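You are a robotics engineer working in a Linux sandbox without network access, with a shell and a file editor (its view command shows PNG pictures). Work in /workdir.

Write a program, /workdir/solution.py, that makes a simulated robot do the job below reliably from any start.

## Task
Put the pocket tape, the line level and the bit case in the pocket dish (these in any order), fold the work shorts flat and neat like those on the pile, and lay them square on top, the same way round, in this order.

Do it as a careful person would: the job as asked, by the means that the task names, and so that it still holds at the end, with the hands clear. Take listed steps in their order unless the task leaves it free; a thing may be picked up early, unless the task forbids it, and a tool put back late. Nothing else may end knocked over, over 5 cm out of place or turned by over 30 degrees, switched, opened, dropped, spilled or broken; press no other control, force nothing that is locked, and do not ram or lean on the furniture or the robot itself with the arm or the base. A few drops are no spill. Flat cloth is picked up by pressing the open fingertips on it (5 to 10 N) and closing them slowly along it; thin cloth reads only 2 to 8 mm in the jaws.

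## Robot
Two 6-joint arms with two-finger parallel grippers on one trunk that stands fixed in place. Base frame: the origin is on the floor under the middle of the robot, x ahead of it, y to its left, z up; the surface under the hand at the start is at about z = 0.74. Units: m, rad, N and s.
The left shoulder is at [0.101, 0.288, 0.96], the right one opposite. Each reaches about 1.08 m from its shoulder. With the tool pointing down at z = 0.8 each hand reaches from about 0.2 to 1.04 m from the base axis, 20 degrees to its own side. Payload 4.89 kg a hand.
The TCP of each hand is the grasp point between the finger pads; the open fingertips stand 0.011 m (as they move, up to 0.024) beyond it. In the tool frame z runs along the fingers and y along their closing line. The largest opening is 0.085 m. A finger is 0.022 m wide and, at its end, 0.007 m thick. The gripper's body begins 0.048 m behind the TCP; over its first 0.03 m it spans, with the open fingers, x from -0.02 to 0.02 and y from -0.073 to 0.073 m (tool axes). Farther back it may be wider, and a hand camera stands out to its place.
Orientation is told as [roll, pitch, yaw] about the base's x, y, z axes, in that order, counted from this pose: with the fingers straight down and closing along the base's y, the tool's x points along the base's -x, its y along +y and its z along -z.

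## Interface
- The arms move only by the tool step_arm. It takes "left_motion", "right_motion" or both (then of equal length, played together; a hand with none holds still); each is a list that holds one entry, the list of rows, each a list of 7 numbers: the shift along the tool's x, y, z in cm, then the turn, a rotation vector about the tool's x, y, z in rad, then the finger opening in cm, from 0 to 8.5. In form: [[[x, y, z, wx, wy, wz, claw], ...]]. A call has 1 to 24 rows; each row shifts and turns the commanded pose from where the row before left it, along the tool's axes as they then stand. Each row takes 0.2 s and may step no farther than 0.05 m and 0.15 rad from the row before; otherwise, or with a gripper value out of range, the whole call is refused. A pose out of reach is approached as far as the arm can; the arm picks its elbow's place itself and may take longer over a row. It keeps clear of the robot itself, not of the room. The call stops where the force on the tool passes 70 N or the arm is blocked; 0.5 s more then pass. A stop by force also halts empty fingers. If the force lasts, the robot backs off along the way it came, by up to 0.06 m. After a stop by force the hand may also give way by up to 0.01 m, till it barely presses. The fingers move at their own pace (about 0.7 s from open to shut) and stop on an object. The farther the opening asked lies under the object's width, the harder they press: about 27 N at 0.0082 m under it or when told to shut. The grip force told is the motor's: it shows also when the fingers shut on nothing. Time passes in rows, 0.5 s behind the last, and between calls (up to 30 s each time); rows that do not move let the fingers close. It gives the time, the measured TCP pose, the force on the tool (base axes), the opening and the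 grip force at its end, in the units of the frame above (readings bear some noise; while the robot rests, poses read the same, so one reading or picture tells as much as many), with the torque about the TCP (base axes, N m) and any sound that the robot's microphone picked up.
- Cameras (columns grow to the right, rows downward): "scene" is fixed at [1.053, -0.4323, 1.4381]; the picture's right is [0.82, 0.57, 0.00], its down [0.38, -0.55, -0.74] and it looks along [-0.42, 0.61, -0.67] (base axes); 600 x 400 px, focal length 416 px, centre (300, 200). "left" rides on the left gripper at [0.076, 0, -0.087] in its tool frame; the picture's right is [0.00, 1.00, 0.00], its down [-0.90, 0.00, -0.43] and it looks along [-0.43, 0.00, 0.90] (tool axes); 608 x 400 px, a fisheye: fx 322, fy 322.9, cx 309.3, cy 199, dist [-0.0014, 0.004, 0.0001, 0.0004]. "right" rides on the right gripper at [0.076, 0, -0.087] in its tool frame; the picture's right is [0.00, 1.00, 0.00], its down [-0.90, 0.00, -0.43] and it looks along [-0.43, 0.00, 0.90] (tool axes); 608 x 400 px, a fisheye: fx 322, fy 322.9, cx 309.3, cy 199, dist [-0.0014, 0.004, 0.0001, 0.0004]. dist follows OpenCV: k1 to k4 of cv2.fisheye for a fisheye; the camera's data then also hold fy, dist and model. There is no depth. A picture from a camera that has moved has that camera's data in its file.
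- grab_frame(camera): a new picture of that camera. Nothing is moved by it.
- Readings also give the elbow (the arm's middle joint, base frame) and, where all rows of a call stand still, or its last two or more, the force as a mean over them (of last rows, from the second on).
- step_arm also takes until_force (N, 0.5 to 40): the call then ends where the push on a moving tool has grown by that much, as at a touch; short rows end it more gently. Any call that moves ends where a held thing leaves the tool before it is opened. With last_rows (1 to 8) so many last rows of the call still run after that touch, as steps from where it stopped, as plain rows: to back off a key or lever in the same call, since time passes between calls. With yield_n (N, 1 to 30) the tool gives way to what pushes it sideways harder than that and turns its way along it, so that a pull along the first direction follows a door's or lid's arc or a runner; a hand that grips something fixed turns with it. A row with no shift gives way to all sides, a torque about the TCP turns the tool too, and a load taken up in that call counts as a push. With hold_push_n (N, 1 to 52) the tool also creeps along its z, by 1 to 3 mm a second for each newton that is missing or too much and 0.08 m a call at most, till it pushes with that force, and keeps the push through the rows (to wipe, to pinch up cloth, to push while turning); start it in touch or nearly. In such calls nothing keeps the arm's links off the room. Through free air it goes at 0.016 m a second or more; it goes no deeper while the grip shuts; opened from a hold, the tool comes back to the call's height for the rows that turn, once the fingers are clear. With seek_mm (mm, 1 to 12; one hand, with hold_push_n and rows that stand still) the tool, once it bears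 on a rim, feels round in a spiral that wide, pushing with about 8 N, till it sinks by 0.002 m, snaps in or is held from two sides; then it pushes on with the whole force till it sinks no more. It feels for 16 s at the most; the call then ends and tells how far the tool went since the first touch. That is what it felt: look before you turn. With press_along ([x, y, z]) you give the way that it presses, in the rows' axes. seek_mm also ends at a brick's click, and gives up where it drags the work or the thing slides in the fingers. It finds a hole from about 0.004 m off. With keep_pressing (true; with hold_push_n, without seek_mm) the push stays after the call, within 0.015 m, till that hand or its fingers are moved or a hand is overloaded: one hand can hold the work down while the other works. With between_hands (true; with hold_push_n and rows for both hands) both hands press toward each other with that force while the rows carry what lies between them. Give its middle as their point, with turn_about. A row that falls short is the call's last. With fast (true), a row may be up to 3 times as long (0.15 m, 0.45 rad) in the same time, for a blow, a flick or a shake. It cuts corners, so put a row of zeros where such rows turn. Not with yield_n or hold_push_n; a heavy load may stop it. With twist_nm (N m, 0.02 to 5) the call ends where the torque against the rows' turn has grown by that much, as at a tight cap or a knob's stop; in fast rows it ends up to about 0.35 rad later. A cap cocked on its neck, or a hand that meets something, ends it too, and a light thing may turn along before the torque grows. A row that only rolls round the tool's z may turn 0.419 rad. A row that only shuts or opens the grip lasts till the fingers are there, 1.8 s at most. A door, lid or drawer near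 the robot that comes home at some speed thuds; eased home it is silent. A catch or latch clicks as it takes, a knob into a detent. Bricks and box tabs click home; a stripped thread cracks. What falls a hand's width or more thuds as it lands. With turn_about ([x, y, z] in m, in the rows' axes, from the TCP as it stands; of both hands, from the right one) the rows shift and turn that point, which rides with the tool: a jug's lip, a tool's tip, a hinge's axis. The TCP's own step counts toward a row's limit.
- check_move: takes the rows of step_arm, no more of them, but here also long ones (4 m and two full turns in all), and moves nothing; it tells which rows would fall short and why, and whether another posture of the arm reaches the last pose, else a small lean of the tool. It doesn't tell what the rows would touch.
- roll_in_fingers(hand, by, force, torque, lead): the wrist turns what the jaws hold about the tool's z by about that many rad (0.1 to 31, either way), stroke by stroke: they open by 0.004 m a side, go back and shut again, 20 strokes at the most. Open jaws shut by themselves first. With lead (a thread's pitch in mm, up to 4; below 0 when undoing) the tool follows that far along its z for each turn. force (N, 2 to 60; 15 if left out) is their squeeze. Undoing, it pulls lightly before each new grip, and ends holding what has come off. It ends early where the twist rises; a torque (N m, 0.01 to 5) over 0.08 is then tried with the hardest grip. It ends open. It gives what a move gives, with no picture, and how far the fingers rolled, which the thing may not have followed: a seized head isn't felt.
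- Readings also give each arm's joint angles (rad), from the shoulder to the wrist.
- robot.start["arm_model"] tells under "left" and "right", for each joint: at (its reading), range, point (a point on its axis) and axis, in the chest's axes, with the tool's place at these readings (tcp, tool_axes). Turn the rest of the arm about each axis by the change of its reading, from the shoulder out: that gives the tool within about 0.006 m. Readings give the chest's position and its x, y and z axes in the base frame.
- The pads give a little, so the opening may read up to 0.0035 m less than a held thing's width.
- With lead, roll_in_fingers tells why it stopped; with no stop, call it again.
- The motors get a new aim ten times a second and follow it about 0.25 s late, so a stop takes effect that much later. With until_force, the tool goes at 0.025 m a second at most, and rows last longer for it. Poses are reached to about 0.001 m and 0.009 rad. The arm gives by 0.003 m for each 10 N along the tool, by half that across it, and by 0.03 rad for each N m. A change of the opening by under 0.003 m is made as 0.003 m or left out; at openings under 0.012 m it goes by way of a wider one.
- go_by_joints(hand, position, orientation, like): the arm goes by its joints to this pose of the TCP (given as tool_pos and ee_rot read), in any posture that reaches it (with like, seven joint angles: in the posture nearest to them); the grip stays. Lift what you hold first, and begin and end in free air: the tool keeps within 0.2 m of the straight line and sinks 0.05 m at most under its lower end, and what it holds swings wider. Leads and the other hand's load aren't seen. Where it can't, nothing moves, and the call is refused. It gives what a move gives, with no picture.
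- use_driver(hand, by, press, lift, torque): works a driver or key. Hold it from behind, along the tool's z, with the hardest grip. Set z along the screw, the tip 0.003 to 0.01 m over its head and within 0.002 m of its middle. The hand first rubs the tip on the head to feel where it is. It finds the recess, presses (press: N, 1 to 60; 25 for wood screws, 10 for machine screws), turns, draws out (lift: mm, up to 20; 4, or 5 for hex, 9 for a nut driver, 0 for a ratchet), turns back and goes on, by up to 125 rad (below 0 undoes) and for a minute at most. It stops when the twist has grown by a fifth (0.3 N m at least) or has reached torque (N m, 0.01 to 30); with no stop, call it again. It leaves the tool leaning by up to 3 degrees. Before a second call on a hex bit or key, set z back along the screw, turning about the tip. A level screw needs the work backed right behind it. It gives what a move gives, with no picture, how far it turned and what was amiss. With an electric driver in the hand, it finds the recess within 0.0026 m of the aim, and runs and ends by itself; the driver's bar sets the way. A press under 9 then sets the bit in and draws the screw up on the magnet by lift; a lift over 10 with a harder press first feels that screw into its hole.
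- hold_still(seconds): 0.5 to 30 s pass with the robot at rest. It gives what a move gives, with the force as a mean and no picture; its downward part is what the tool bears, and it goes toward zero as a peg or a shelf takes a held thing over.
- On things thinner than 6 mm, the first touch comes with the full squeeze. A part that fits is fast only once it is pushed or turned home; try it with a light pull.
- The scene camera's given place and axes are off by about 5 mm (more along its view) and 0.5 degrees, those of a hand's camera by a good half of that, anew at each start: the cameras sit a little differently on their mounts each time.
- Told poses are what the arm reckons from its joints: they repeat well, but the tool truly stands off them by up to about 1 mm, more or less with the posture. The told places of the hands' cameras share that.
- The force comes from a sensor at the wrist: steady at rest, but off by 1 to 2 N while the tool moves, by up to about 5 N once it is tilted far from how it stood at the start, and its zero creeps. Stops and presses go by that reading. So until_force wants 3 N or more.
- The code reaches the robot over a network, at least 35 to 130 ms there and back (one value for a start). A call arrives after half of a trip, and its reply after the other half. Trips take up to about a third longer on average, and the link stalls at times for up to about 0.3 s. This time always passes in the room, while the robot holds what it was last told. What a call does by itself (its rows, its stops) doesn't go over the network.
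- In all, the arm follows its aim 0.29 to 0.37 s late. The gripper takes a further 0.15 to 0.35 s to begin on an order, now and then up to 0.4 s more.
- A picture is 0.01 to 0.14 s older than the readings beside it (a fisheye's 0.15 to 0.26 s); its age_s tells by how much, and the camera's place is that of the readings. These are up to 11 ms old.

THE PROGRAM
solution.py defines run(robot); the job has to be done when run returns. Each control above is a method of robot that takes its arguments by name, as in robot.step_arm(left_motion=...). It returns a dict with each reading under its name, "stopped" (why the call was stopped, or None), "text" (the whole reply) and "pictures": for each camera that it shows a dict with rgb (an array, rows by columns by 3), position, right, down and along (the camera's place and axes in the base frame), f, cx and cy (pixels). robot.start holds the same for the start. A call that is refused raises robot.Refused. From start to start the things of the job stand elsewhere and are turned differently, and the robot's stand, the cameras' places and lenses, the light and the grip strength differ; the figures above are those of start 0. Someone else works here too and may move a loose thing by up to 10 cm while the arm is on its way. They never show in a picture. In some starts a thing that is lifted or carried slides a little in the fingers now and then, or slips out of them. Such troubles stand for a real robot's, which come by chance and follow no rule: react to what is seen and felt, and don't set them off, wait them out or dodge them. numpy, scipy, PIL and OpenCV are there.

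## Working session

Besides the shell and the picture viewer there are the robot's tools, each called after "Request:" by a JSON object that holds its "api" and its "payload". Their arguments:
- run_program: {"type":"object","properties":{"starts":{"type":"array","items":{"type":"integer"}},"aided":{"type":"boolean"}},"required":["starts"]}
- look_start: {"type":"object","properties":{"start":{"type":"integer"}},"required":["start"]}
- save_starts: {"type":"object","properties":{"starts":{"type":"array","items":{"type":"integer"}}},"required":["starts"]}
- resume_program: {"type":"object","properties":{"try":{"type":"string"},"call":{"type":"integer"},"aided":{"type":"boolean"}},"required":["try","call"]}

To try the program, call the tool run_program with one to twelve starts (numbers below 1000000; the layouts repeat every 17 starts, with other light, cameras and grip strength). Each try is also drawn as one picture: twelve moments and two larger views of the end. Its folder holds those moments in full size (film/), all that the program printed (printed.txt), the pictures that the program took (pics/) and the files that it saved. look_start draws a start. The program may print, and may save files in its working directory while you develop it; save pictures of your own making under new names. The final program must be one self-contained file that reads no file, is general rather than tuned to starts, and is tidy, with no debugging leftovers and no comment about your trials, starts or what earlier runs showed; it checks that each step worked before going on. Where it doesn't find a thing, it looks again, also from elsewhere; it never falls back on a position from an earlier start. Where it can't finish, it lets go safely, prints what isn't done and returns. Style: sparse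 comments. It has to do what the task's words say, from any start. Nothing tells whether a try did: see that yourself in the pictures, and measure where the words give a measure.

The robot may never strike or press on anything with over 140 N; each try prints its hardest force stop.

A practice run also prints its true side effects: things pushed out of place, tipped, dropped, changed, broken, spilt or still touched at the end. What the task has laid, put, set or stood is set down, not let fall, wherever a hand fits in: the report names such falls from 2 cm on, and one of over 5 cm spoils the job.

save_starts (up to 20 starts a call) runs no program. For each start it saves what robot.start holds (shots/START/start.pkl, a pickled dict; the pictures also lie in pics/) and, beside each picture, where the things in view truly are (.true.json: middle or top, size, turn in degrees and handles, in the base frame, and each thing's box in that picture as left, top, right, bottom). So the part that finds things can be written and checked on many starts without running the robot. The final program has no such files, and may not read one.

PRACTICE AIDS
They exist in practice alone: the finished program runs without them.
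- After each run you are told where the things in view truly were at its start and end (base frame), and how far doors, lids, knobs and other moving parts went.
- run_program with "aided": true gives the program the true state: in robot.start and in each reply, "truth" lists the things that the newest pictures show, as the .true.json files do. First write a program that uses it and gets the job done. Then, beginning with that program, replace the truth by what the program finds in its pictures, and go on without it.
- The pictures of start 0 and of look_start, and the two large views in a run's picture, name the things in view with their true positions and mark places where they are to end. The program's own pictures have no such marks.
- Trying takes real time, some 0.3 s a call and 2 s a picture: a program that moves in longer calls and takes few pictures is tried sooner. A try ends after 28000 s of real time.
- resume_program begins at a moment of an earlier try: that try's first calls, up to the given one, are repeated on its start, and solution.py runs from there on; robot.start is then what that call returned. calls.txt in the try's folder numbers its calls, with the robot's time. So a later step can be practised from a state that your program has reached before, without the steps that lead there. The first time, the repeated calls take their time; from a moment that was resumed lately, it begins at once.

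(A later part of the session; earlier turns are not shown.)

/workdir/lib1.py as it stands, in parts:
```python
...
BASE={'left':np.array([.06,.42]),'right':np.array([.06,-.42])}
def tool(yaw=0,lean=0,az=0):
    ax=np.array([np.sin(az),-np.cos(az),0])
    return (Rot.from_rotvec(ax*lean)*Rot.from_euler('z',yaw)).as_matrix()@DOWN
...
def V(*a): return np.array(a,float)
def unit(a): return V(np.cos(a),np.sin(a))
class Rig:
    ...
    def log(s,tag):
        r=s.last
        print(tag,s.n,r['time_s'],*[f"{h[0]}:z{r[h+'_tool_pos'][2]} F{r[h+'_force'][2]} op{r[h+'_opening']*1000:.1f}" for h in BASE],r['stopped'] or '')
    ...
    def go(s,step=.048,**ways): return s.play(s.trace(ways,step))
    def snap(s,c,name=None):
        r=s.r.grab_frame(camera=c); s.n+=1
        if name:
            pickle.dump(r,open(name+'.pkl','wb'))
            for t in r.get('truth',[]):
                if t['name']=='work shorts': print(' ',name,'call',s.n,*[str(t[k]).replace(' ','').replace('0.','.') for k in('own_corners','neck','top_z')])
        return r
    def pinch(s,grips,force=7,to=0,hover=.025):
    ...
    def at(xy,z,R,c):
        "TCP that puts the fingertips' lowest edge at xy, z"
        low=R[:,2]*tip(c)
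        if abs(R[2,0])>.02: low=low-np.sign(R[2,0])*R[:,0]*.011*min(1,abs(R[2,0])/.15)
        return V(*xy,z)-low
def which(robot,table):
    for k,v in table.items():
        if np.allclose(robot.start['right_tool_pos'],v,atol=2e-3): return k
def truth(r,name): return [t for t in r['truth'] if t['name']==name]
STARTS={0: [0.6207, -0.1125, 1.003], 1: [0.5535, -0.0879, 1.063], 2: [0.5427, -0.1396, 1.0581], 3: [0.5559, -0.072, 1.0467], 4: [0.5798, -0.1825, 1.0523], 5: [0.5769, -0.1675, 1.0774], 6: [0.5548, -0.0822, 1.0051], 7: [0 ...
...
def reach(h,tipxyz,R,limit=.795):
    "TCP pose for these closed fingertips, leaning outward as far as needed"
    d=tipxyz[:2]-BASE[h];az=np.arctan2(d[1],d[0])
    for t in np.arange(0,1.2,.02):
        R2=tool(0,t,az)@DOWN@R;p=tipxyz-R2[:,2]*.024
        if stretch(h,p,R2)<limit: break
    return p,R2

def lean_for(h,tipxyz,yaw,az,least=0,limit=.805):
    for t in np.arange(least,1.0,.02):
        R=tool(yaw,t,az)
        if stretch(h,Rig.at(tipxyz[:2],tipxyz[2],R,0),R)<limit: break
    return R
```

```bash
cd /workdir && cat exp3.py && cat exp2.py && cat dry.py && cat kin.py && cat cmp.py show.py geo.py
```

```text
def run(robot):
    b=Rig(robot); sid=which(robot,STARTS)
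    uL,first,second,rho,c2,f2={1:(.05,None,8.5,-1.3,7,8),10:(.04,2,6,-1.3,7,10),26:(.04,2,8,-1.3,8.5,10),6:(.10,None,8.5,-1.3,8.5,8),8:(.06,3,6,-1.3,6,10),7:(.04,2,6,-.9,8,12)}[sid]
    print(sid,uL,first,second,rho,c2,f2)
    yc=truth(robot.start,'work shorts')[0]['neck'][1]
    uR=.45 if yc<-.1 else .44
    xL,xR=V(.62+uL,yc),V(.62+uR,yc)
    Rr=lean_for('right',V(*xR,.744),0,0,limit=.808);R=tool()
    b.go(left=[(V(*xL,.86),R,8.5)],right=[(V(.9,yc-.1,.9),Rr,6)])
    edge=.035-.09*uL;vL=.0425
    if first:
        b.pinch({'left':(xL,R,8.5,.744)},6,to=first)
        b.go(left=[(V(*xL,.785),R,first)]+[(None,None,second)]*2)
        vL+=(second-first)/200
    b.pinch({'left':(xL,R,second,.744)},8,hover=.012);b.snap('left')
    b.pinch({'right':(xR,Rr,6,.744)},8);vR=.03
    half=(uR-uL)/2
    def bar(c,z,th,half,yaws,mop=0,axis=0):
        o=[]
        for h,sg in(('left',-1),('right',1)):
            R=tool(th+yaws[h],mop,th+axis)
            o.append((*reach(h,V(*(c+sg*half*unit(th)),z),R),0))
        return o
    def run_bar(ws,step):
        b.go(left=[w[0] for w in ws],right=[w[1] for w in ws],step=step)
    Y={'left':0,'right':0}
    c0=(xL+xR)/2;n=unit(rho+np.pi/2)
    end={-1.3:V(.87,yc),-.9:V(.84,yc+.03)}[rho];st=end-n*.33
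    run_bar([bar(c0+V(-.12*t,0),.75+.31*t,0,half,Y) for t in(.2,.5,1)],.04);b.log('up');b.snap('scene')
    c0=c0+V(-.12,0)
    run_bar([bar(c0+(st-c0)*t,1.06,rho*t,half,Y) for t in(.25,.5,.75,1)],.045)
    run_bar([bar(st+n*.33*t,1.06-.305*min(1,t/.9),rho,half,Y) for t in np.linspace(0,1,7)[1:]],.035);b.log('laid')
    def let_go(hands,n,c=3):
        w={}
        for h in hands:
            p,R,_=b.aim[h];t=p+R[:,2]*.024
            w[h]=[(None,None,c/2),(None,None,c)]+[(*reach(h,t+V(*n*a,z),R,.81),c) for a,z in((.01,.003),(.03,.015),(.03,.06))]
        return w
    w=let_go(BASE,n)
    b.go(left=w['left']+[(V(.7,.15,.95),tool(),8.5)],right=w['right']+[(V(.75,-.3,1.0),tool(0,.2),8.5)])
    b.go(right=[(V(.76,yc,1.12),tool(0,.3,np.pi),8.5)])
    b.snap('right','half')
    # garment frame from the two fingertips
    a=rho-np.arctan2(vL-vR,uR-uL);eu,ev=unit(a),unit(a-np.pi/2)
    o=end+unit(rho)*half-eu*uR-ev*vR
    gL,gR=o+eu*.2+ev*.035,o+eu*.2+ev*.26
    print('line',gL.round(3),gR.round(3))
    th=a+np.pi/2+np.pi
    Y={'left':-2*np.pi,'right':-np.pi};half=.1125
    Rl=lean_for('left',V(*gL,.748),th+Y['left'],th-np.pi);Rr=tool(th+Y['right'])
    b.go(left=[(V(.72,.1,.92),tool(-1.4),c2),(b.at(gL,.82,Rl,c2),Rl,c2)],right=[(V(.65,-.3,.95),Rr,c2),(b.at(gR,.82,Rr,c2),Rr,c2)])
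    b.pinch({'left':(gL,Rl,c2,.748),'right':(gR,Rr,c2,.748)},f2)
    c0=(gL+gR)/2;th0=th-2*np.pi;Y={'left':0,'right':np.pi};th1=.7-np.pi/2
    end=V(.76,-.27);n=-unit(.7);st=end-n*.27
    run_bar([bar(c0,.75+.28*t,th0,half,Y) for t in(.2,.5,1)],.04);b.log('up2');b.snap('scene')
    run_bar([bar(c0+(st-c0)*t,1.03,th0+(th1-th0)*t,half,Y) for t in(.25,.5,.75,1)],.045);b.snap('scene')
    run_bar([bar(st+n*.27*t,1.03-.27*min(1,t),th1,half,Y,.6*t,np.pi/2) for t in np.linspace(0,1.15,7)[1:]],.035);b.log('laid2')
    w=let_go(['left'],n)
    b.go(left=w['left']+[(V(.72,-.08,1.05),tool(-.9,.1,np.pi),8.5)])
    b.snap('left','folded');b.log('end')
def run(robot):
    b=Rig(robot); sid=which(robot,STARTS)
    hem,claw,force,rho,mop={1:(0,6,7,0,.4),10:(1,6,7,0,0),26:(0,8,7,-.6,.3),6:(1,8,10,-1.3,0),8:(0,6,10,-1.3,0),7:(1,6,7,-.6,.3)}[sid]
    print(sid,hem,claw,force,rho)
    yc=truth(robot.start,'work shorts')[0]['neck'][1]
    d=.15
    if hem:
        R=tool();v=.16
        b.go(left=[(V(.65,yc+v,.86),R,5)],right=[(V(.65,yc-v,.86),R,5)])
        b.pinch({'left':((.65,yc+v),R,5,(0,0),.744),'right':((.65,yc-v),R,5,(0,0),.744)})
        b.go(left=[(V(.64,yc+v,.775),R,0),(V(.65-d,yc+v,.772),R,0)],right=[(V(.64,yc-v,.775),R,0),(V(.65-d,yc-v,.772),R,0)],step=.03)
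        b.go(left=[(None,None,claw)]*3+[(V(.65-d,yc+v,.82),R,claw),(V(.8-d,yc+.05,.83),tool(0,.45),claw)],right=[(None,None,claw)]*3+[(V(.65-d,yc-v,.82),R,claw),(V(1.06-d,yc-.05,.83),tool(0,.2),claw)])
        b.pinch({'left':((.835-d,yc),tool(0,.45),claw,(0,0),.744),'right':((1.07-d,yc),tool(0,.2),claw,(0,0),.744)},force)
    else:
        R=tool(0,.45)
        b.go(left=[(V(.75,yc+.15,.9),R,claw)],right=[(V(.7,-.55,.95),tool(0,.2),claw)])
        b.pinch({'left':((.835,yc),R,claw,(0,0),.744)},force)
        b.go(left=[(b.at((.83,yc),.755,R,0),R,0),(b.at((.835-d,yc),.755,R,0),R,0)],step=.025)
        b.go(right=[(V(1.0-d,yc-.15,.9),tool(0,.2),claw)]);b.snap('right','dragged')
        b.pinch({'right':((1.07-d,yc),tool(0,.2),claw,(0,0),.744)},force)
    b.snap('right');b.snap('left')
    half=.1175
    def bar(c,z,th,lean=0,ll=0):
        o=[]
        for h,sg,ln in(('left',-1,.45),('right',1,.1)):
            R=tool(0,max(lean,ll*(h=='left')),th-np.pi/2)@DOWN@tool(th,ln*np.cos(th)**2,th)
            o.append((*reach(h,V(*(c+sg*half*unit(th)),z),R),0))
        return o
    def run_bar(ws,step):
        b.go(left=[w[0] for w in ws],right=[w[1] for w in ws],step=step)
    c0=V(.9525-d,yc);n=unit(rho+np.pi/2)
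    end={0:V(.78,0),-.6:V(.81,-.1),-1.3:V(.87,-.22)}[rho]
    run_bar([bar(c0,z,0) for z in(.8,.9,1.0,1.08)],.035);b.log('up');b.snap('scene');b.snap('left')
    st=end-n*.34
    run_bar([bar(c0+(st-c0)*t,1.08,rho*t,0,.8*t*(rho==0)) for t in(.33,.66,1)],.04);b.snap('scene')
    run_bar([bar(st+n*.34*t,1.08-.325*min(1,t/.9),rho,mop*t,(.8-.2*t)*(rho==0)) for t in np.linspace(0,1,9)[1:]],.03);b.log('laid')
    b.snap('right')
    w={}
    for h in BASE:
        p,R,_=b.aim[h]
        w[h]=[(p+V(*n*.006*k,.003*k),None,k) for k in(1.5,3,3)]+[(p+V(*n*.03,.03),None,3),(p+V(*n*.03,.08),None,3)]
    b.go(left=w['left']+[(V(.6,.2,1.0),tool(),8.5)],right=w['right']+[(V(.8,-.25,1.0),tool(0,.2),8.5)])
    b.go(right=[(V(.72,-.17,1.12),tool(0,.2,np.pi),8.5)])
    b.snap('right','half'); b.log('end')
import sys,pickle,json,runpy,os
from kin import *
class Fake:
    class Refused(Exception): pass
    def __init__(s,sid):
        s.start=pickle.load(open(f'/workdir/shots/{sid}/start.pkl','rb'));s.sid=sid
        s.start['truth']=json.load(open(f'/workdir/shots/{sid}/pics/000_right.true.json'))['things']
        p=f'/workdir/runs/004_start{sid%17}/pile.pkl'
        if not os.path.exists(p): p='/workdir/runs/004_start2/pile.pkl'
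        s.start['truth']+=[t for t in pickle.load(open(p,'rb'))['truth'] if t['name']=='folded shorts']
        s.st=dict(s.start);s.n=0;s.t=0;s.dry=True
        s.q={h:np.array(s.start[h+'_joint angles'])[IDX] for h in('left','right')}
        s.P={h:(np.array(s.start[h+'_tool_pos']),Rot.from_euler('xyz',s.start[h+'_ee_rot']).as_matrix()@R0) for h in s.q}
    def step_arm(s,left_motion=None,right_motion=None,**o):
        s.n+=1;ms={h:m[0] for h,m in(('left',left_motion),('right',right_motion)) if m}
        n=len(next(iter(ms.values())));assert n<=24 and all(len(m)==n for m in ms.values())
        cl=(9,);bad={};low=9
        for i in range(n):
            for h,m in ms.items():
                r=np.array(m[i]);k=3 if o.get('fast') else 1
                assert np.linalg.norm(r[:3])<=5*k and np.linalg.norm(r[3:6])<=(.15*k if np.linalg.norm(r[3:5])>1e-6 else .419) and 0<=r[6]<=8.5,(s.n,i,r)
                p,R=s.P[h];p=p+R@r[:3]/100;R=R@Rot.from_rotvec(r[3:6]).as_matrix();s.P[h]=(p,R)
                s.q[h],e=ik(h,p,R,s.q[h])
                if e>1e-3: bad[h]=max(bad.get(h,(0,)),(round(float(e),3),i,p.round(2).tolist(),s.q[h].round(2).tolist()))
                for l in ([.076,0,-.087],[0,.06,-.05],[0,-.06,-.05]):
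                    w=p+R@l
                    if w[0]>.55: low=min(low,w[2]-.74)
                s.st.update({h+'_tool_pos':p.round(4).tolist(),h+'_ee_rot':Rot.from_matrix(R@R0).as_euler('xyz').tolist(),h+'_opening':max(.0044,r[6]/100),h+'_gripper_force':30 if r[6]==0 else 0})
            cl=min(cl,(*clear(s.q['left'],s.q['right']),i))
        s.t+=n*.2+.6;s.st['time_s']=round(s.t,1)
        if bad or cl[0]<.04 or low<.04: print(f'!! call {s.n}',bad,'clear',[float(v) for v in cl],'low',round(low,3))
        return dict(s.st)
    def grab_frame(s,camera): s.n+=1;return {'truth':s.start['truth'],'pictures':s.start['pictures']}
if __name__=='__main__':
    f=os.path.abspath('solution.py');os.makedirs('/tmp/dry',exist_ok=True);os.chdir('/tmp/dry')
    import io,contextlib
    for sid in sys.argv[1:]:
        r=Fake(int(sid));o=io.StringIO()
        try:
            with contextlib.redirect_stdout(o): runpy.run_path(f)['run'](r)
        finally: print('==',sid,round(r.t),'s',r.n,'calls',*[l for l in o.getvalue().splitlines() if l.startswith('!!')],sep='\n' if '!!' in o.getvalue() else ' ')
import numpy as np,pickle
from scipy.spatial.transform import Rotation as Rot
from scipy.optimize import least_squares
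R0=np.diag([-1.,1.,-1.])
M=pickle.load(open('/workdir/shots/0/start.pkl','rb'))['arm_model']
IDX=[0,1,3,4,5,6]
def fk(h,q,all=False):
    m=M[h];R=np.eye(3);t=np.zeros(3);pts=[]
    for k,i in enumerate(IDX):
        a=np.array(m['axis'][i]);p=np.array(m['point'][i])
        pts.append(R@p+t+[0,0,.96])
        Ri=Rot.from_rotvec(a/np.linalg.norm(a)*(q[k]-m['at'][i])).as_matrix()
        t=R@(p-Ri@p)+t;R=R@Ri
    P=R@np.array(m['tcp'])+t+[0,0,.96];Rt=R@np.array(m['tool_axes']).T
    return (P,Rt,pts) if all else (P,Rt)
def ik(h,p,R,q0=None):
    m=M[h]
    if q0 is None:q0=np.array(m['at'])[IDX]
    lo,hi=np.array(m['range'])[IDX].T
    def f(q):
        P,Rt=fk(h,q);return np.r_[P-p,0.3*Rot.from_matrix(Rt@R.T).as_rotvec()]
    r=least_squares(f,q0,bounds=(lo,hi));return r.x,np.linalg.norm(r.fun)
if __name__=='__main__':
    for h,b in(('left',np.array([.06,.42])),('right',np.array([.06,-.42]))):
      for tilt in (0,15,30,45,60,75):
        az=-0.4 if h=='left' else 0.3
        best=0
        for r in np.arange(.85,1.15,.005):
            R=Rot.from_euler('z',az).as_matrix()@Rot.from_euler('y',-np.radians(tilt)).as_matrix()@R0
            q,e=ik(h,np.r_[b+r*np.array([np.cos(az),np.sin(az)]),.76],R)
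            if e<1e-3:best=r
            else:break
        print(h,tilt,round(best,3))
def tool(yaw=0,lean=0,az=0):
    ax=np.array([np.sin(az),-np.cos(az),0])
    return (Rot.from_rotvec(ax*lean)*Rot.from_euler('z',yaw)).as_matrix()@R0
def caps(h,q):
    P,Rt,p=fk(h,q,True)
    sh=p[1];ax=sh-p[0];ax/=np.linalg.norm(ax)
    el=p[2];w1=p[3];w2=p[4];wc=P-Rt[:,2]*0.242
    cam=P+Rt@np.array([.076,0,-.087])
    return [(sh,el+ax*.131,.06),(el+ax*.131,el,.06),(el,w1,.045),(w1,w2,.045),(w2,wc,.045),(wc,P-Rt[:,2]*.06,.045),(P-Rt[:,2]*.06,P,.025),(cam,cam,.03)]
def clear(ql,qr):
    t=np.linspace(0,1,12)[:,None];best=(9,)
    for i,(a,b,r) in enumerate(caps('left',ql)):
        for j,(c,d,s) in enumerate(caps('right',qr)):
            D=np.linalg.norm((a+(b-a)*t)[:,None]-(c+(d-c)*t)[None],axis=-1).min()-r-s
            best=min(best,(round(D,3),i,j))
    return best
import pickle,cv2,numpy as np,sys,glob,os
from geo import *
run,names=sys.argv[1],sys.argv[2].split(',')
box=eval(sys.argv[3]) if len(sys.argv)>3 else (.45,1.1,-.6,.2)
res=float(sys.argv[4]) if len(sys.argv)>4 else .002
z=float(sys.argv[5]) if len(sys.argv)>5 else .748
ims=[]
for n in names:
  for d in sorted(glob.glob(f'runs/{run}*')):
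    f=f'{d}/{n}.pkl'
    if not os.path.exists(f): continue
    c=list(pickle.load(open(f,'rb'))['pictures'].values())[0]
    im=ortho(c,*box,z,res); cv2.putText(im,d[5:]+' '+n,(25,12),0,.45,(0,0,255),1); ims.append(im)
nc=min(len(ims),max(1,1650//ims[0].shape[1]))
while len(ims)%nc: ims.append(ims[0]*0)
cv2.imwrite('v/a.png',np.vstack([np.hstack(ims[i:i+nc]) for i in range(0,len(ims),nc)]))
import pickle,cv2,numpy as np,sys,glob,re,os
run=sys.argv[1]
if not os.path.isdir(run): run=sorted(glob.glob(f'runs/{run}*'))[-1] if run!='last' else sorted(glob.glob('runs/*'))[-1]
sc=float(sys.argv[2]) if len(sys.argv)>2 else 0.75
fs=sorted(glob.glob(run+'/pics/*.png'))
fs=[f for f in fs if not os.path.basename(f).startswith('000')]
if len(sys.argv)>3: fs=eval('[fs[i] for i in '+sys.argv[3]+']') if sys.argv[3][0] in '[r' else eval('fs['+sys.argv[3]+']')
ims=[]
for f in fs:
    im=cv2.imread(f)[:,:600]; im=cv2.resize(im,None,fx=sc,fy=sc,interpolation=cv2.INTER_AREA if sc<1 else cv2.INTER_CUBIC)
    cv2.putText(im,os.path.basename(f)[:-4],(3,14),0,0.5,(0,255,255),1); ims.append(im)
nc=min(len(ims),max(1,int(1500/(600*sc)+.3)))
while len(ims)%nc: ims.append(ims[0]*0)
cv2.imwrite('v/a.png',np.vstack([np.hstack(ims[i:i+nc]) for i in range(0,len(ims),nc)]))
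print(run,len(fs))
import numpy as np,cv2
def project(c,P):
    d=np.asarray(P,float)-c['position']
    x,y,z=d@c['right'],d@c['down'],d@c['along']
    if c.get('model')=='fisheye':
        r=np.hypot(x,y)+1e-12;t=np.arctan2(r,z);k=c['dist']
        s=t*(1+k[0]*t**2+k[1]*t**4+k[2]*t**6+k[3]*t**8)/r
        return np.stack([c['cx']+c['f']*s*x,c['cy']+c['fy']*s*y],-1)
    z=np.maximum(z,1e-3)
    return np.stack([c['cx']+c['f']*x/z,c['cy']+c['f']*y/z],-1)
def ortho(c,x0,x1,y0,y1,z,res=0.002,grid=True):
    "view as the robot sees it from above: x up, y to the left"
    xs=np.arange(x1,x0,-res);ys=np.arange(y1,y0,-res)
    X,Y=np.meshgrid(xs,ys,indexing='ij')
    uv=project(c,np.stack([X,Y,np.full_like(X,z)],-1)).astype(np.float32)
    im=cv2.remap(np.ascontiguousarray(c['rgb'][:,:,::-1]),uv[...,0],uv[...,1],cv2.INTER_LINEAR)
    if grid:
        for x in np.arange(np.ceil(x0*10)/10,x1,.1):
            r=int(round((x1-x)/res));cv2.putText(im,f'{x:.1f}',(0,r),0,.35,(255,0,0),1)
            for y in np.arange(np.ceil(y0*10)/10,y1,.1):
                cv2.drawMarker(im,(int(round((y1-y)/res)),r),(255,0,0),cv2.MARKER_CROSS,5,1)
        for y in np.arange(np.ceil(y0*10)/10,y1,.1):
            cv2.putText(im,f'{y:.1f}',(int(round((y1-y)/res))-10,im.shape[0]-3),0,.35,(255,0,0),1)
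    return im
```

View /workdir/start0/pics/000_scene.png

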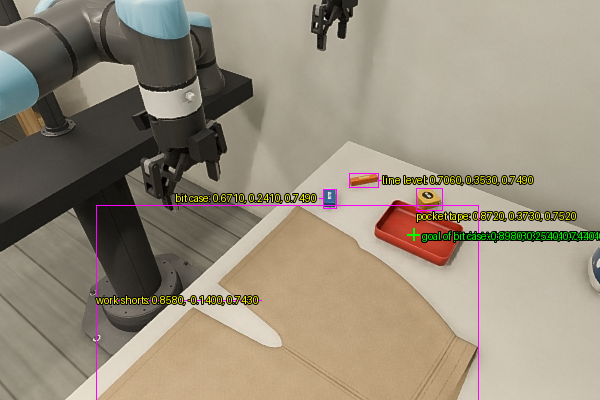

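```bash
cd /workdir && ls runs runs/007_start1 runs/002_start1 && python3 - <<'E'
import cv2,numpy as np,pickle,glob
ims=[cv2.imread('shots/1/pics/000_scene.png'),cv2.imread('shots/10/pics/000_scene.png')]
for f in sorted(glob.glob('runs/002_start1/a*.pkl'))[:4]:
    c=list(pickle.load(open(f,'rb'))['pictures'].values())[0]
    ims.append(c['rgb'][:,:600,::-1])
while len(ims)%2: ims.append(ims[0]*0)
cv2.imwrite('v/a.png',np.vstack([np.hstack(ims[i:i+2]) for i in range(0,len(ims),2)]))
E
```

```text
runs:
002_start1
003_start1
004_start0
004_start2
004_start3
004_start4
004_start5
004_start6
004_start7
004_start8
006_start1
006_start10
006_start26
006_start6
006_start7
006_start8
007_start1
007_start10
007_start26
007_start6
007_start7
007_start8

runs/002_start1:
a0.pkl
a1.pkl
a2.pkl
a3.pkl
a4.pkl
a5.pkl
a6.pkl
a7.pkl
calls.txt
film
film.png
pics
printed.txt
solution.py

runs/007_start1:
calls.txt
dragged.pkl
film
film.png
half.pkl
pics
printed.txt
solution.py
```

View /workdir/v/a.png

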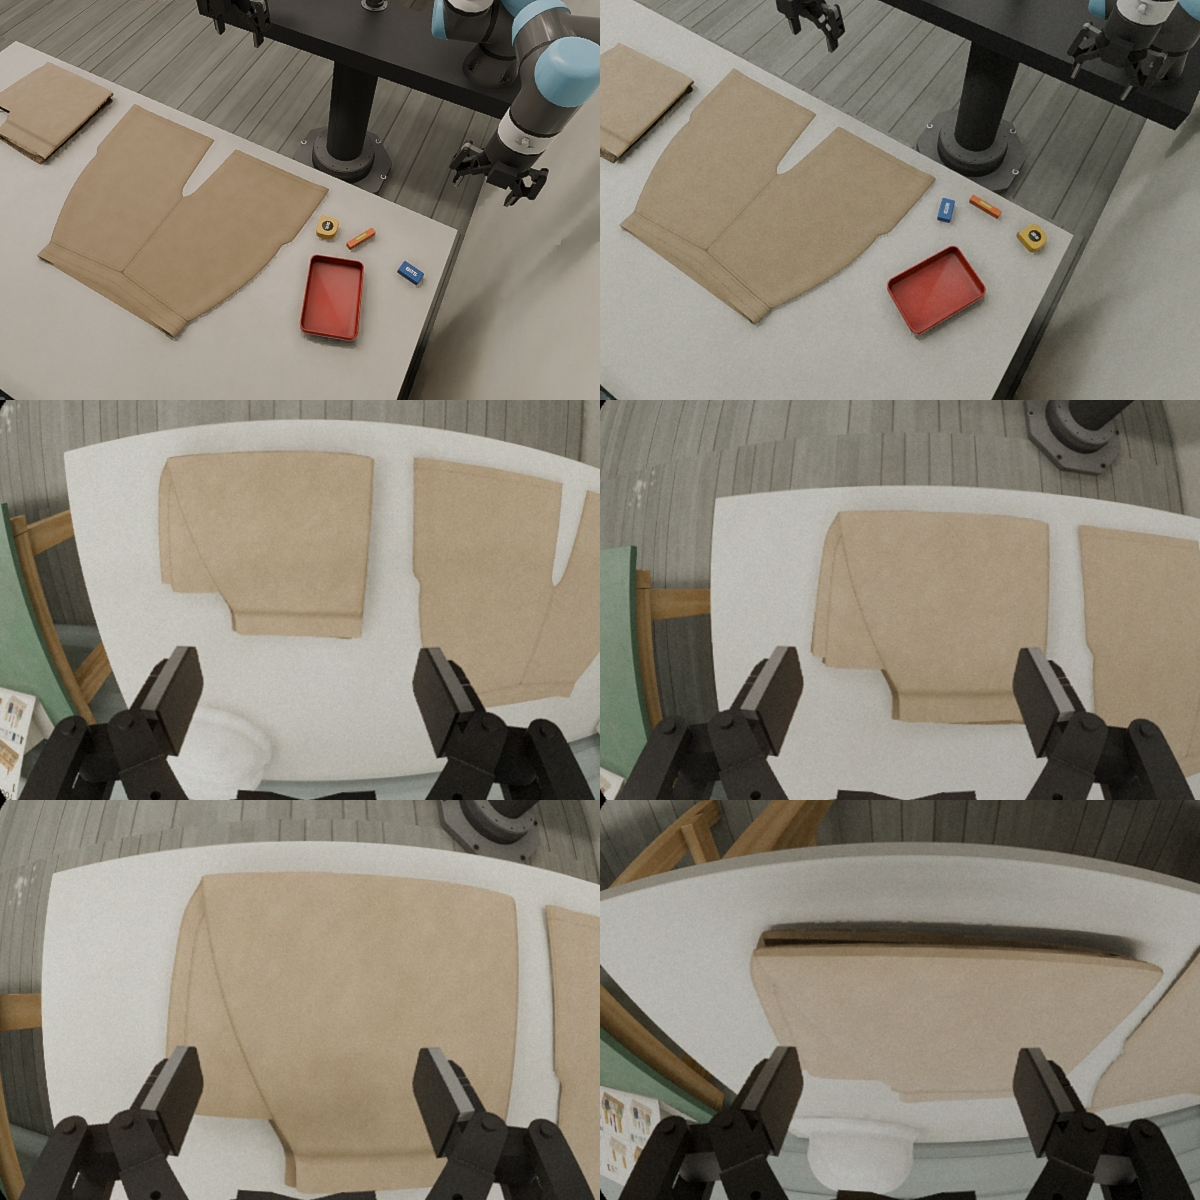

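```bash
cd /workdir && python3 - <<'E'
import json,glob
for s in range(17):
    T={}
    for f in glob.glob(f'shots/{s}/pics/*.true.json'):
        for t in json.load(open(f))['things']: T[t['name']]=t
    print(s,T['work shorts']['neck'][1],end=' | ')
print(T['work shorts'])
E
cat > exp3.py <<'E'
def Rz(a): return Rot.from_euler('z',a).as_matrix()
def bar(c,z,th,half,loc,mop=0):
    o=[]
    for h,sg in(('left',-1),('right',1)):
        R=Rz(th)@Rot.from_euler('x',mop).as_matrix()@loc[h]
        o.append((*reach(h,V(*(c+sg*half*unit(th)),z),R,.806),0))
    return o
def run(robot):
    b=Rig(robot); sid=which(robot,STARTS)
    uL,first,second,rho,c2,f2={1:(.05,None,8.5,-1.3,7,8),10:(.04,2,6,-1.3,7,10),26:(.04,2,8,-1.57,8.5,10),6:(.10,None,8.5,-1.3,8.5,8),8:(.06,3,6,-1.57,6,10),7:(.04,2,6,-1.0,8,12)}[sid]
    print(sid,uL,first,second,rho,c2,f2)
    def run_bar(ws,step): b.go(left=[w[0] for w in ws],right=[w[1] for w in ws],step=step)
    yc=truth(robot.start,'work shorts')[0]['neck'][1]
    uR=.45 if yc<-.1 else .44
    xL,xR=V(.62+uL,yc),V(.62+uR,yc)
    Rr=lean_for('right',V(*xR,.744),0,0,limit=.808);R=tool(0,.4)
    b.go(left=[(b.at(xL,.82,R,8.5),R,8.5)],right=[(V(.9,yc-.1,.9),Rr,6)])
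    vL=.0425
    if first:
        b.pinch({'left':(xL,R,8.5,.744)},6,to=first)
        b.go(left=[(b.at(xL,.762,R,0),R,first)]+[(None,None,second)]*2)
        vL+=(second-first)/200
    b.pinch({'left':(xL,R,second,.744)},8,hover=.015);b.snap('left')
    b.pinch({'right':(xR,Rr,6,.744)},8);vR=.03
    half=(uR-uL)/2
    loc={'left':R,'right':Rr}
    c0=(xL+xR)/2;n=unit(rho+np.pi/2)
    end=V(.86,yc+.04);st=end-n*.33
    ws=[bar(c0+V(-.04,0),.83,0,half,loc)]
    loc['right']=tool(0,.3)
    ws+=[bar(c0+V(-.08,0),.93,-.25,half,loc),bar(c0+V(-.14,0),1.04,-.6,half,loc)]
    run_bar(ws,.04);b.log('up');b.snap('scene')
    c0=c0+V(-.14,0)
    run_bar([bar(c0+(st-c0)*t,1.06,-.6+(rho+.6)*t,half,loc) for t in(.33,.66,1)],.045)
    run_bar([bar(st+n*.33*t,1.06-.305*min(1,t/.9),rho,half,loc) for t in np.linspace(0,1,7)[1:]],.035);b.log('laid')
    def let_go(hands,n,c=3):
        w={}
        for h in hands:
            p,R,_=b.aim[h];t=p+R[:,2]*.024
            w[h]=[(None,None,c/2),(None,None,c)]+[(*reach(h,t+V(*n*a,z),R,.81),c) for a,z in((.01,.003),(.03,.015),(.03,.06))]
        return w
    w=let_go(BASE,n)
    b.go(left=w['left']+[(V(.72,.2,.95),tool(-1.2),8.5)],right=w['right']+[(V(.76,yc-.04,1.1),tool(0,.1,np.pi),8.5)])
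    b.snap('right','half')
    a=rho-np.arctan2(vL-vR,uR-uL);eu,ev=unit(a),unit(a-np.pi/2)
    o=end+unit(rho)*half-eu*uR-ev*vR
    gL,gR=o+eu*.2+ev*.035,o+eu*.2+ev*.255
    print('line',gL.round(3),gR.round(3))
    th0=a-np.pi/2;half=.11
    Rl=lean_for('left',V(*gL,.748),th0,th0+np.pi);Rr=tool(th0+np.pi,.35,th0+np.pi)
    b.go(left=[(V(.72,.15,.92),tool(-2),c2),(b.at(gL,.82,Rl,c2),Rl,c2)],right=[(V(.55,-.3,.9),Rr,c2),(b.at(gR,.82,Rr,c2),Rr,c2)])
    b.pinch({'left':(gL,Rl,c2,.748)},f2);b.pinch({'right':(gR,Rr,c2,.748)},f2)
    loc={'left':tool(0,0),'right':tool(np.pi,.35,np.pi)}
    c0=(gL+gR)/2;th1=.7-np.pi/2
    end=V(.76,yc-.08);n=-unit(.7);st=end-n*.25;mid=V(.76,yc+.03)
    run_bar([bar(c0,.81,th0,half,loc),bar(mid,.92,th0+.4,half,loc),bar(mid,1.02,th0+.9,half,loc)],.04);b.log('up2');b.snap('scene')
    loc={'left':tool(0,.2),'right':tool(np.pi,0,np.pi)}
    run_bar([bar(mid+(st-mid)*t,1.03,th0+.9+(th1-th0-.9)*t,half,loc) for t in(.33,.66,1)],.045);b.snap('scene')
    run_bar([bar(st+n*.25*t,1.03-.27*min(1,t),th1,half,loc) for t in np.linspace(0,1.15,7)[1:]],.035);b.log('laid2')
    w=let_go(BASE,n)
    b.go(left=w['left']+[(V(.6,.1,.95),tool(-.5),8.5)],right=w['right']+[(V(.76,-.4,.95),tool(1.2),8.5)])
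    b.go(right=[(V(.8,yc,1.08),tool(0,.1,np.pi),8.5)])
    b.snap('right','folded');b.log('end')
E
cat lib1.py exp3.py > solution.py; python3 dry.py 1 10 26 6 8 7
```

```text
0 -0.14 | 1 -0.14 | 2 -0.19 | 3 -0.14 | 4 -0.19 | 5 -0.19 | 6 -0.14 | 7 -0.19 | 8 -0.09 | 9 -0.19 | 10 -0.19 | 11 -0.14 | 12 -0.19 | 13 -0.19 | 14 -0.19 | 15 -0.19 | 16 -0.09 | {'name': 'work shorts', 'centre': [0.858, -0.09, 0.743], 'corners': [[1.099, 0.105, 0.751], [0.62, 0.227, 0.747], [0.62, -0.407, 0.746], [1.1, -0.288, 0.747]], 'top_z': 0.758, 'own_corners': [[0.62, 0.227, 0.747], [0.62, -0.407, 0.746], [1.1, -0.288, 0.747], [1.099, 0.105, 0.751]], 'lies_open': 1.0, 'neck': [1.1, -0.09, 0.742], 'box': [-53, 198, 170, 381]}
==
1
52
s
25
calls
!! call 1 {} clear [0.032, 5.0, 3.0, 13.0] low 0.14
!! call 2 {} clear [0.038, 5.0, 3.0, 0.0] low 0.063
!! call 5 {} clear [0.029, 4.0, 0.0, 5.0] low 0.04
!! call 6 {} clear [0.029, 4.0, 0.0, 0.0] low 0.04
!! call 7 {} clear [0.027, 4.0, 0.0, 2.0] low 0.068
==
10
56
s
28
calls
!! call 8 {} clear [-0.003, 4.0, 0.0, 5.0] low 0.054
!! call 9 {} clear [-0.003, 4.0, 0.0, 0.0] low 0.054
!! call 10 {} clear [0.0, 4.0, 0.0, 0.0] low 0.082
==
26
59
s
28
calls
!! call 8 {} clear [-0.0, 4.0, 0.0, 5.0] low 0.054
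!! call 9 {} clear [-0.0, 4.0, 0.0, 0.0] low 0.054
!! call 10 {} clear [0.003, 4.0, 0.0, 0.0] low 0.082
!! call 16 {} clear [0.035, 3.0, 5.0, 15.0] low 0.141
!! call 17 {} clear [0.011, 3.0, 5.0, 1.0] low 0.068
!! call 18 {} clear [0.011, 3.0, 5.0, 0.0] low 0.068
!! call 19 {} clear [0.026, 3.0, 5.0, 0.0] low 0.068
!! call 20 {} clear [0.035, 3.0, 5.0, 0.0] low 0.068
==
6
53
s
25
calls
!! call 1 {} clear [0.016, 5.0, 3.0, 13.0] low 0.14
!! call 2 {} clear [0.019, 5.0, 3.0, 0.0] low 0.063
!! call 3 {} clear [0.026, 4.0, 3.0, 0.0] low 0.063
!! call 5 {} clear [0.02, 5.0, 3.0, 0.0] low 0.04
!! call 6 {} clear [0.056, 5.0, 3.0, 0.0] low 0.04
==
8
57
s
28
calls
!! call 1 {} clear [0.027, 5.0, 3.0, 12.0] low 0.14
!! call 2 {} clear [0.031, 5.0, 3.0, 0.0] low 0.063
!! call 4 {} clear [0.037, 5.0, 3.0, 0.0] low 0.094
!! call 5 {} clear [0.038, 5.0, 3.0, 0.0] low 0.071
!! call 8 {} clear [0.039, 5.0, 3.0, 0.0] low 0.033
!! call 9 {} clear [0.058, 4.0, 0.0, 0.0] low 0.033
==
7
56
s
28
calls
!! call 8 {} clear [-0.003, 4.0, 0.0, 5.0] low 0.054
!! call 9 {} clear [-0.003, 4.0, 0.0, 0.0] low 0.054
!! call 10 {} clear [0.0, 4.0, 0.0, 0.0] low 0.082
```

```bash
cd /workdir && python3 - <<'E'
s=open('exp3.py').read()
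s=s.replace("""R=tool(0,.4)
    b.go(left=[(b.at(xL,.82,R,8.5),R,8.5)],right=[(V(.9,yc-.1,.9),Rr,6)])""","""R=tool()
    b.go(left=[(b.at(xL,.82,R,8.5),R,8.5)],right=[(V(.88,yc-.25,.9),Rr,6)])""")
s=s.replace("""b.snap('left')
    b.pinch({'right'""","""b.snap('left')
    R=tool(0,.6,-np.pi/2)
    b.go(left=[(V(*xL,.77)-R[:,2]*.024,R,0)],right=[(V(.95,yc-.12,.84),Rr,6)])
    b.pinch({'right'""")
s=s.replace("""    run_bar(ws,.04);b.log('up')""","""    loc['left']=tool()
    run_bar(ws,.04);b.log('up')""")
s=s.replace("Rr=tool(th0+np.pi,.35,th0+np.pi)","Rr=tool(th0+np.pi,.45,th0+np.pi)").replace("tool(np.pi,.35,np.pi)","tool(np.pi,.45,np.pi)")
open('exp3.py','w').write(s)
E
cat lib1.py exp3.py > solution.py; python3 dry.py 1 10 26 6 8 7 | tr '\n' ' ' | sed 's/==/\n==/g; s/!!/\n   /g'
```

```text
== 1 54 s 26 calls 
    call 6 {} clear [0.087, 5.0, 3.0, 2.0] low 0.04 
    call 7 {} clear [0.087, 5.0, 3.0, 0.0] low 0.04 
== 10 58 s 29 calls 
== 26 61 s 29 calls 
    call 18 {} clear [0.021, 3.0, 5.0, 1.0] low 0.068 
    call 19 {} clear [0.021, 3.0, 5.0, 0.0] low 0.068 
== 6 55 s 26 calls 
    call 6 {} clear [0.043, 5.0, 3.0, 4.0] low 0.04 
    call 7 {} clear [0.043, 5.0, 3.0, 0.0] low 0.04 
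== 8 59 s 29 calls 
    call 9 {} clear [0.061, 5.0, 3.0, 4.0] low 0.033 
    call 10 {} clear [0.061, 5.0, 3.0, 0.0] low 0.033 
== 7 58 s 29 calls 
```

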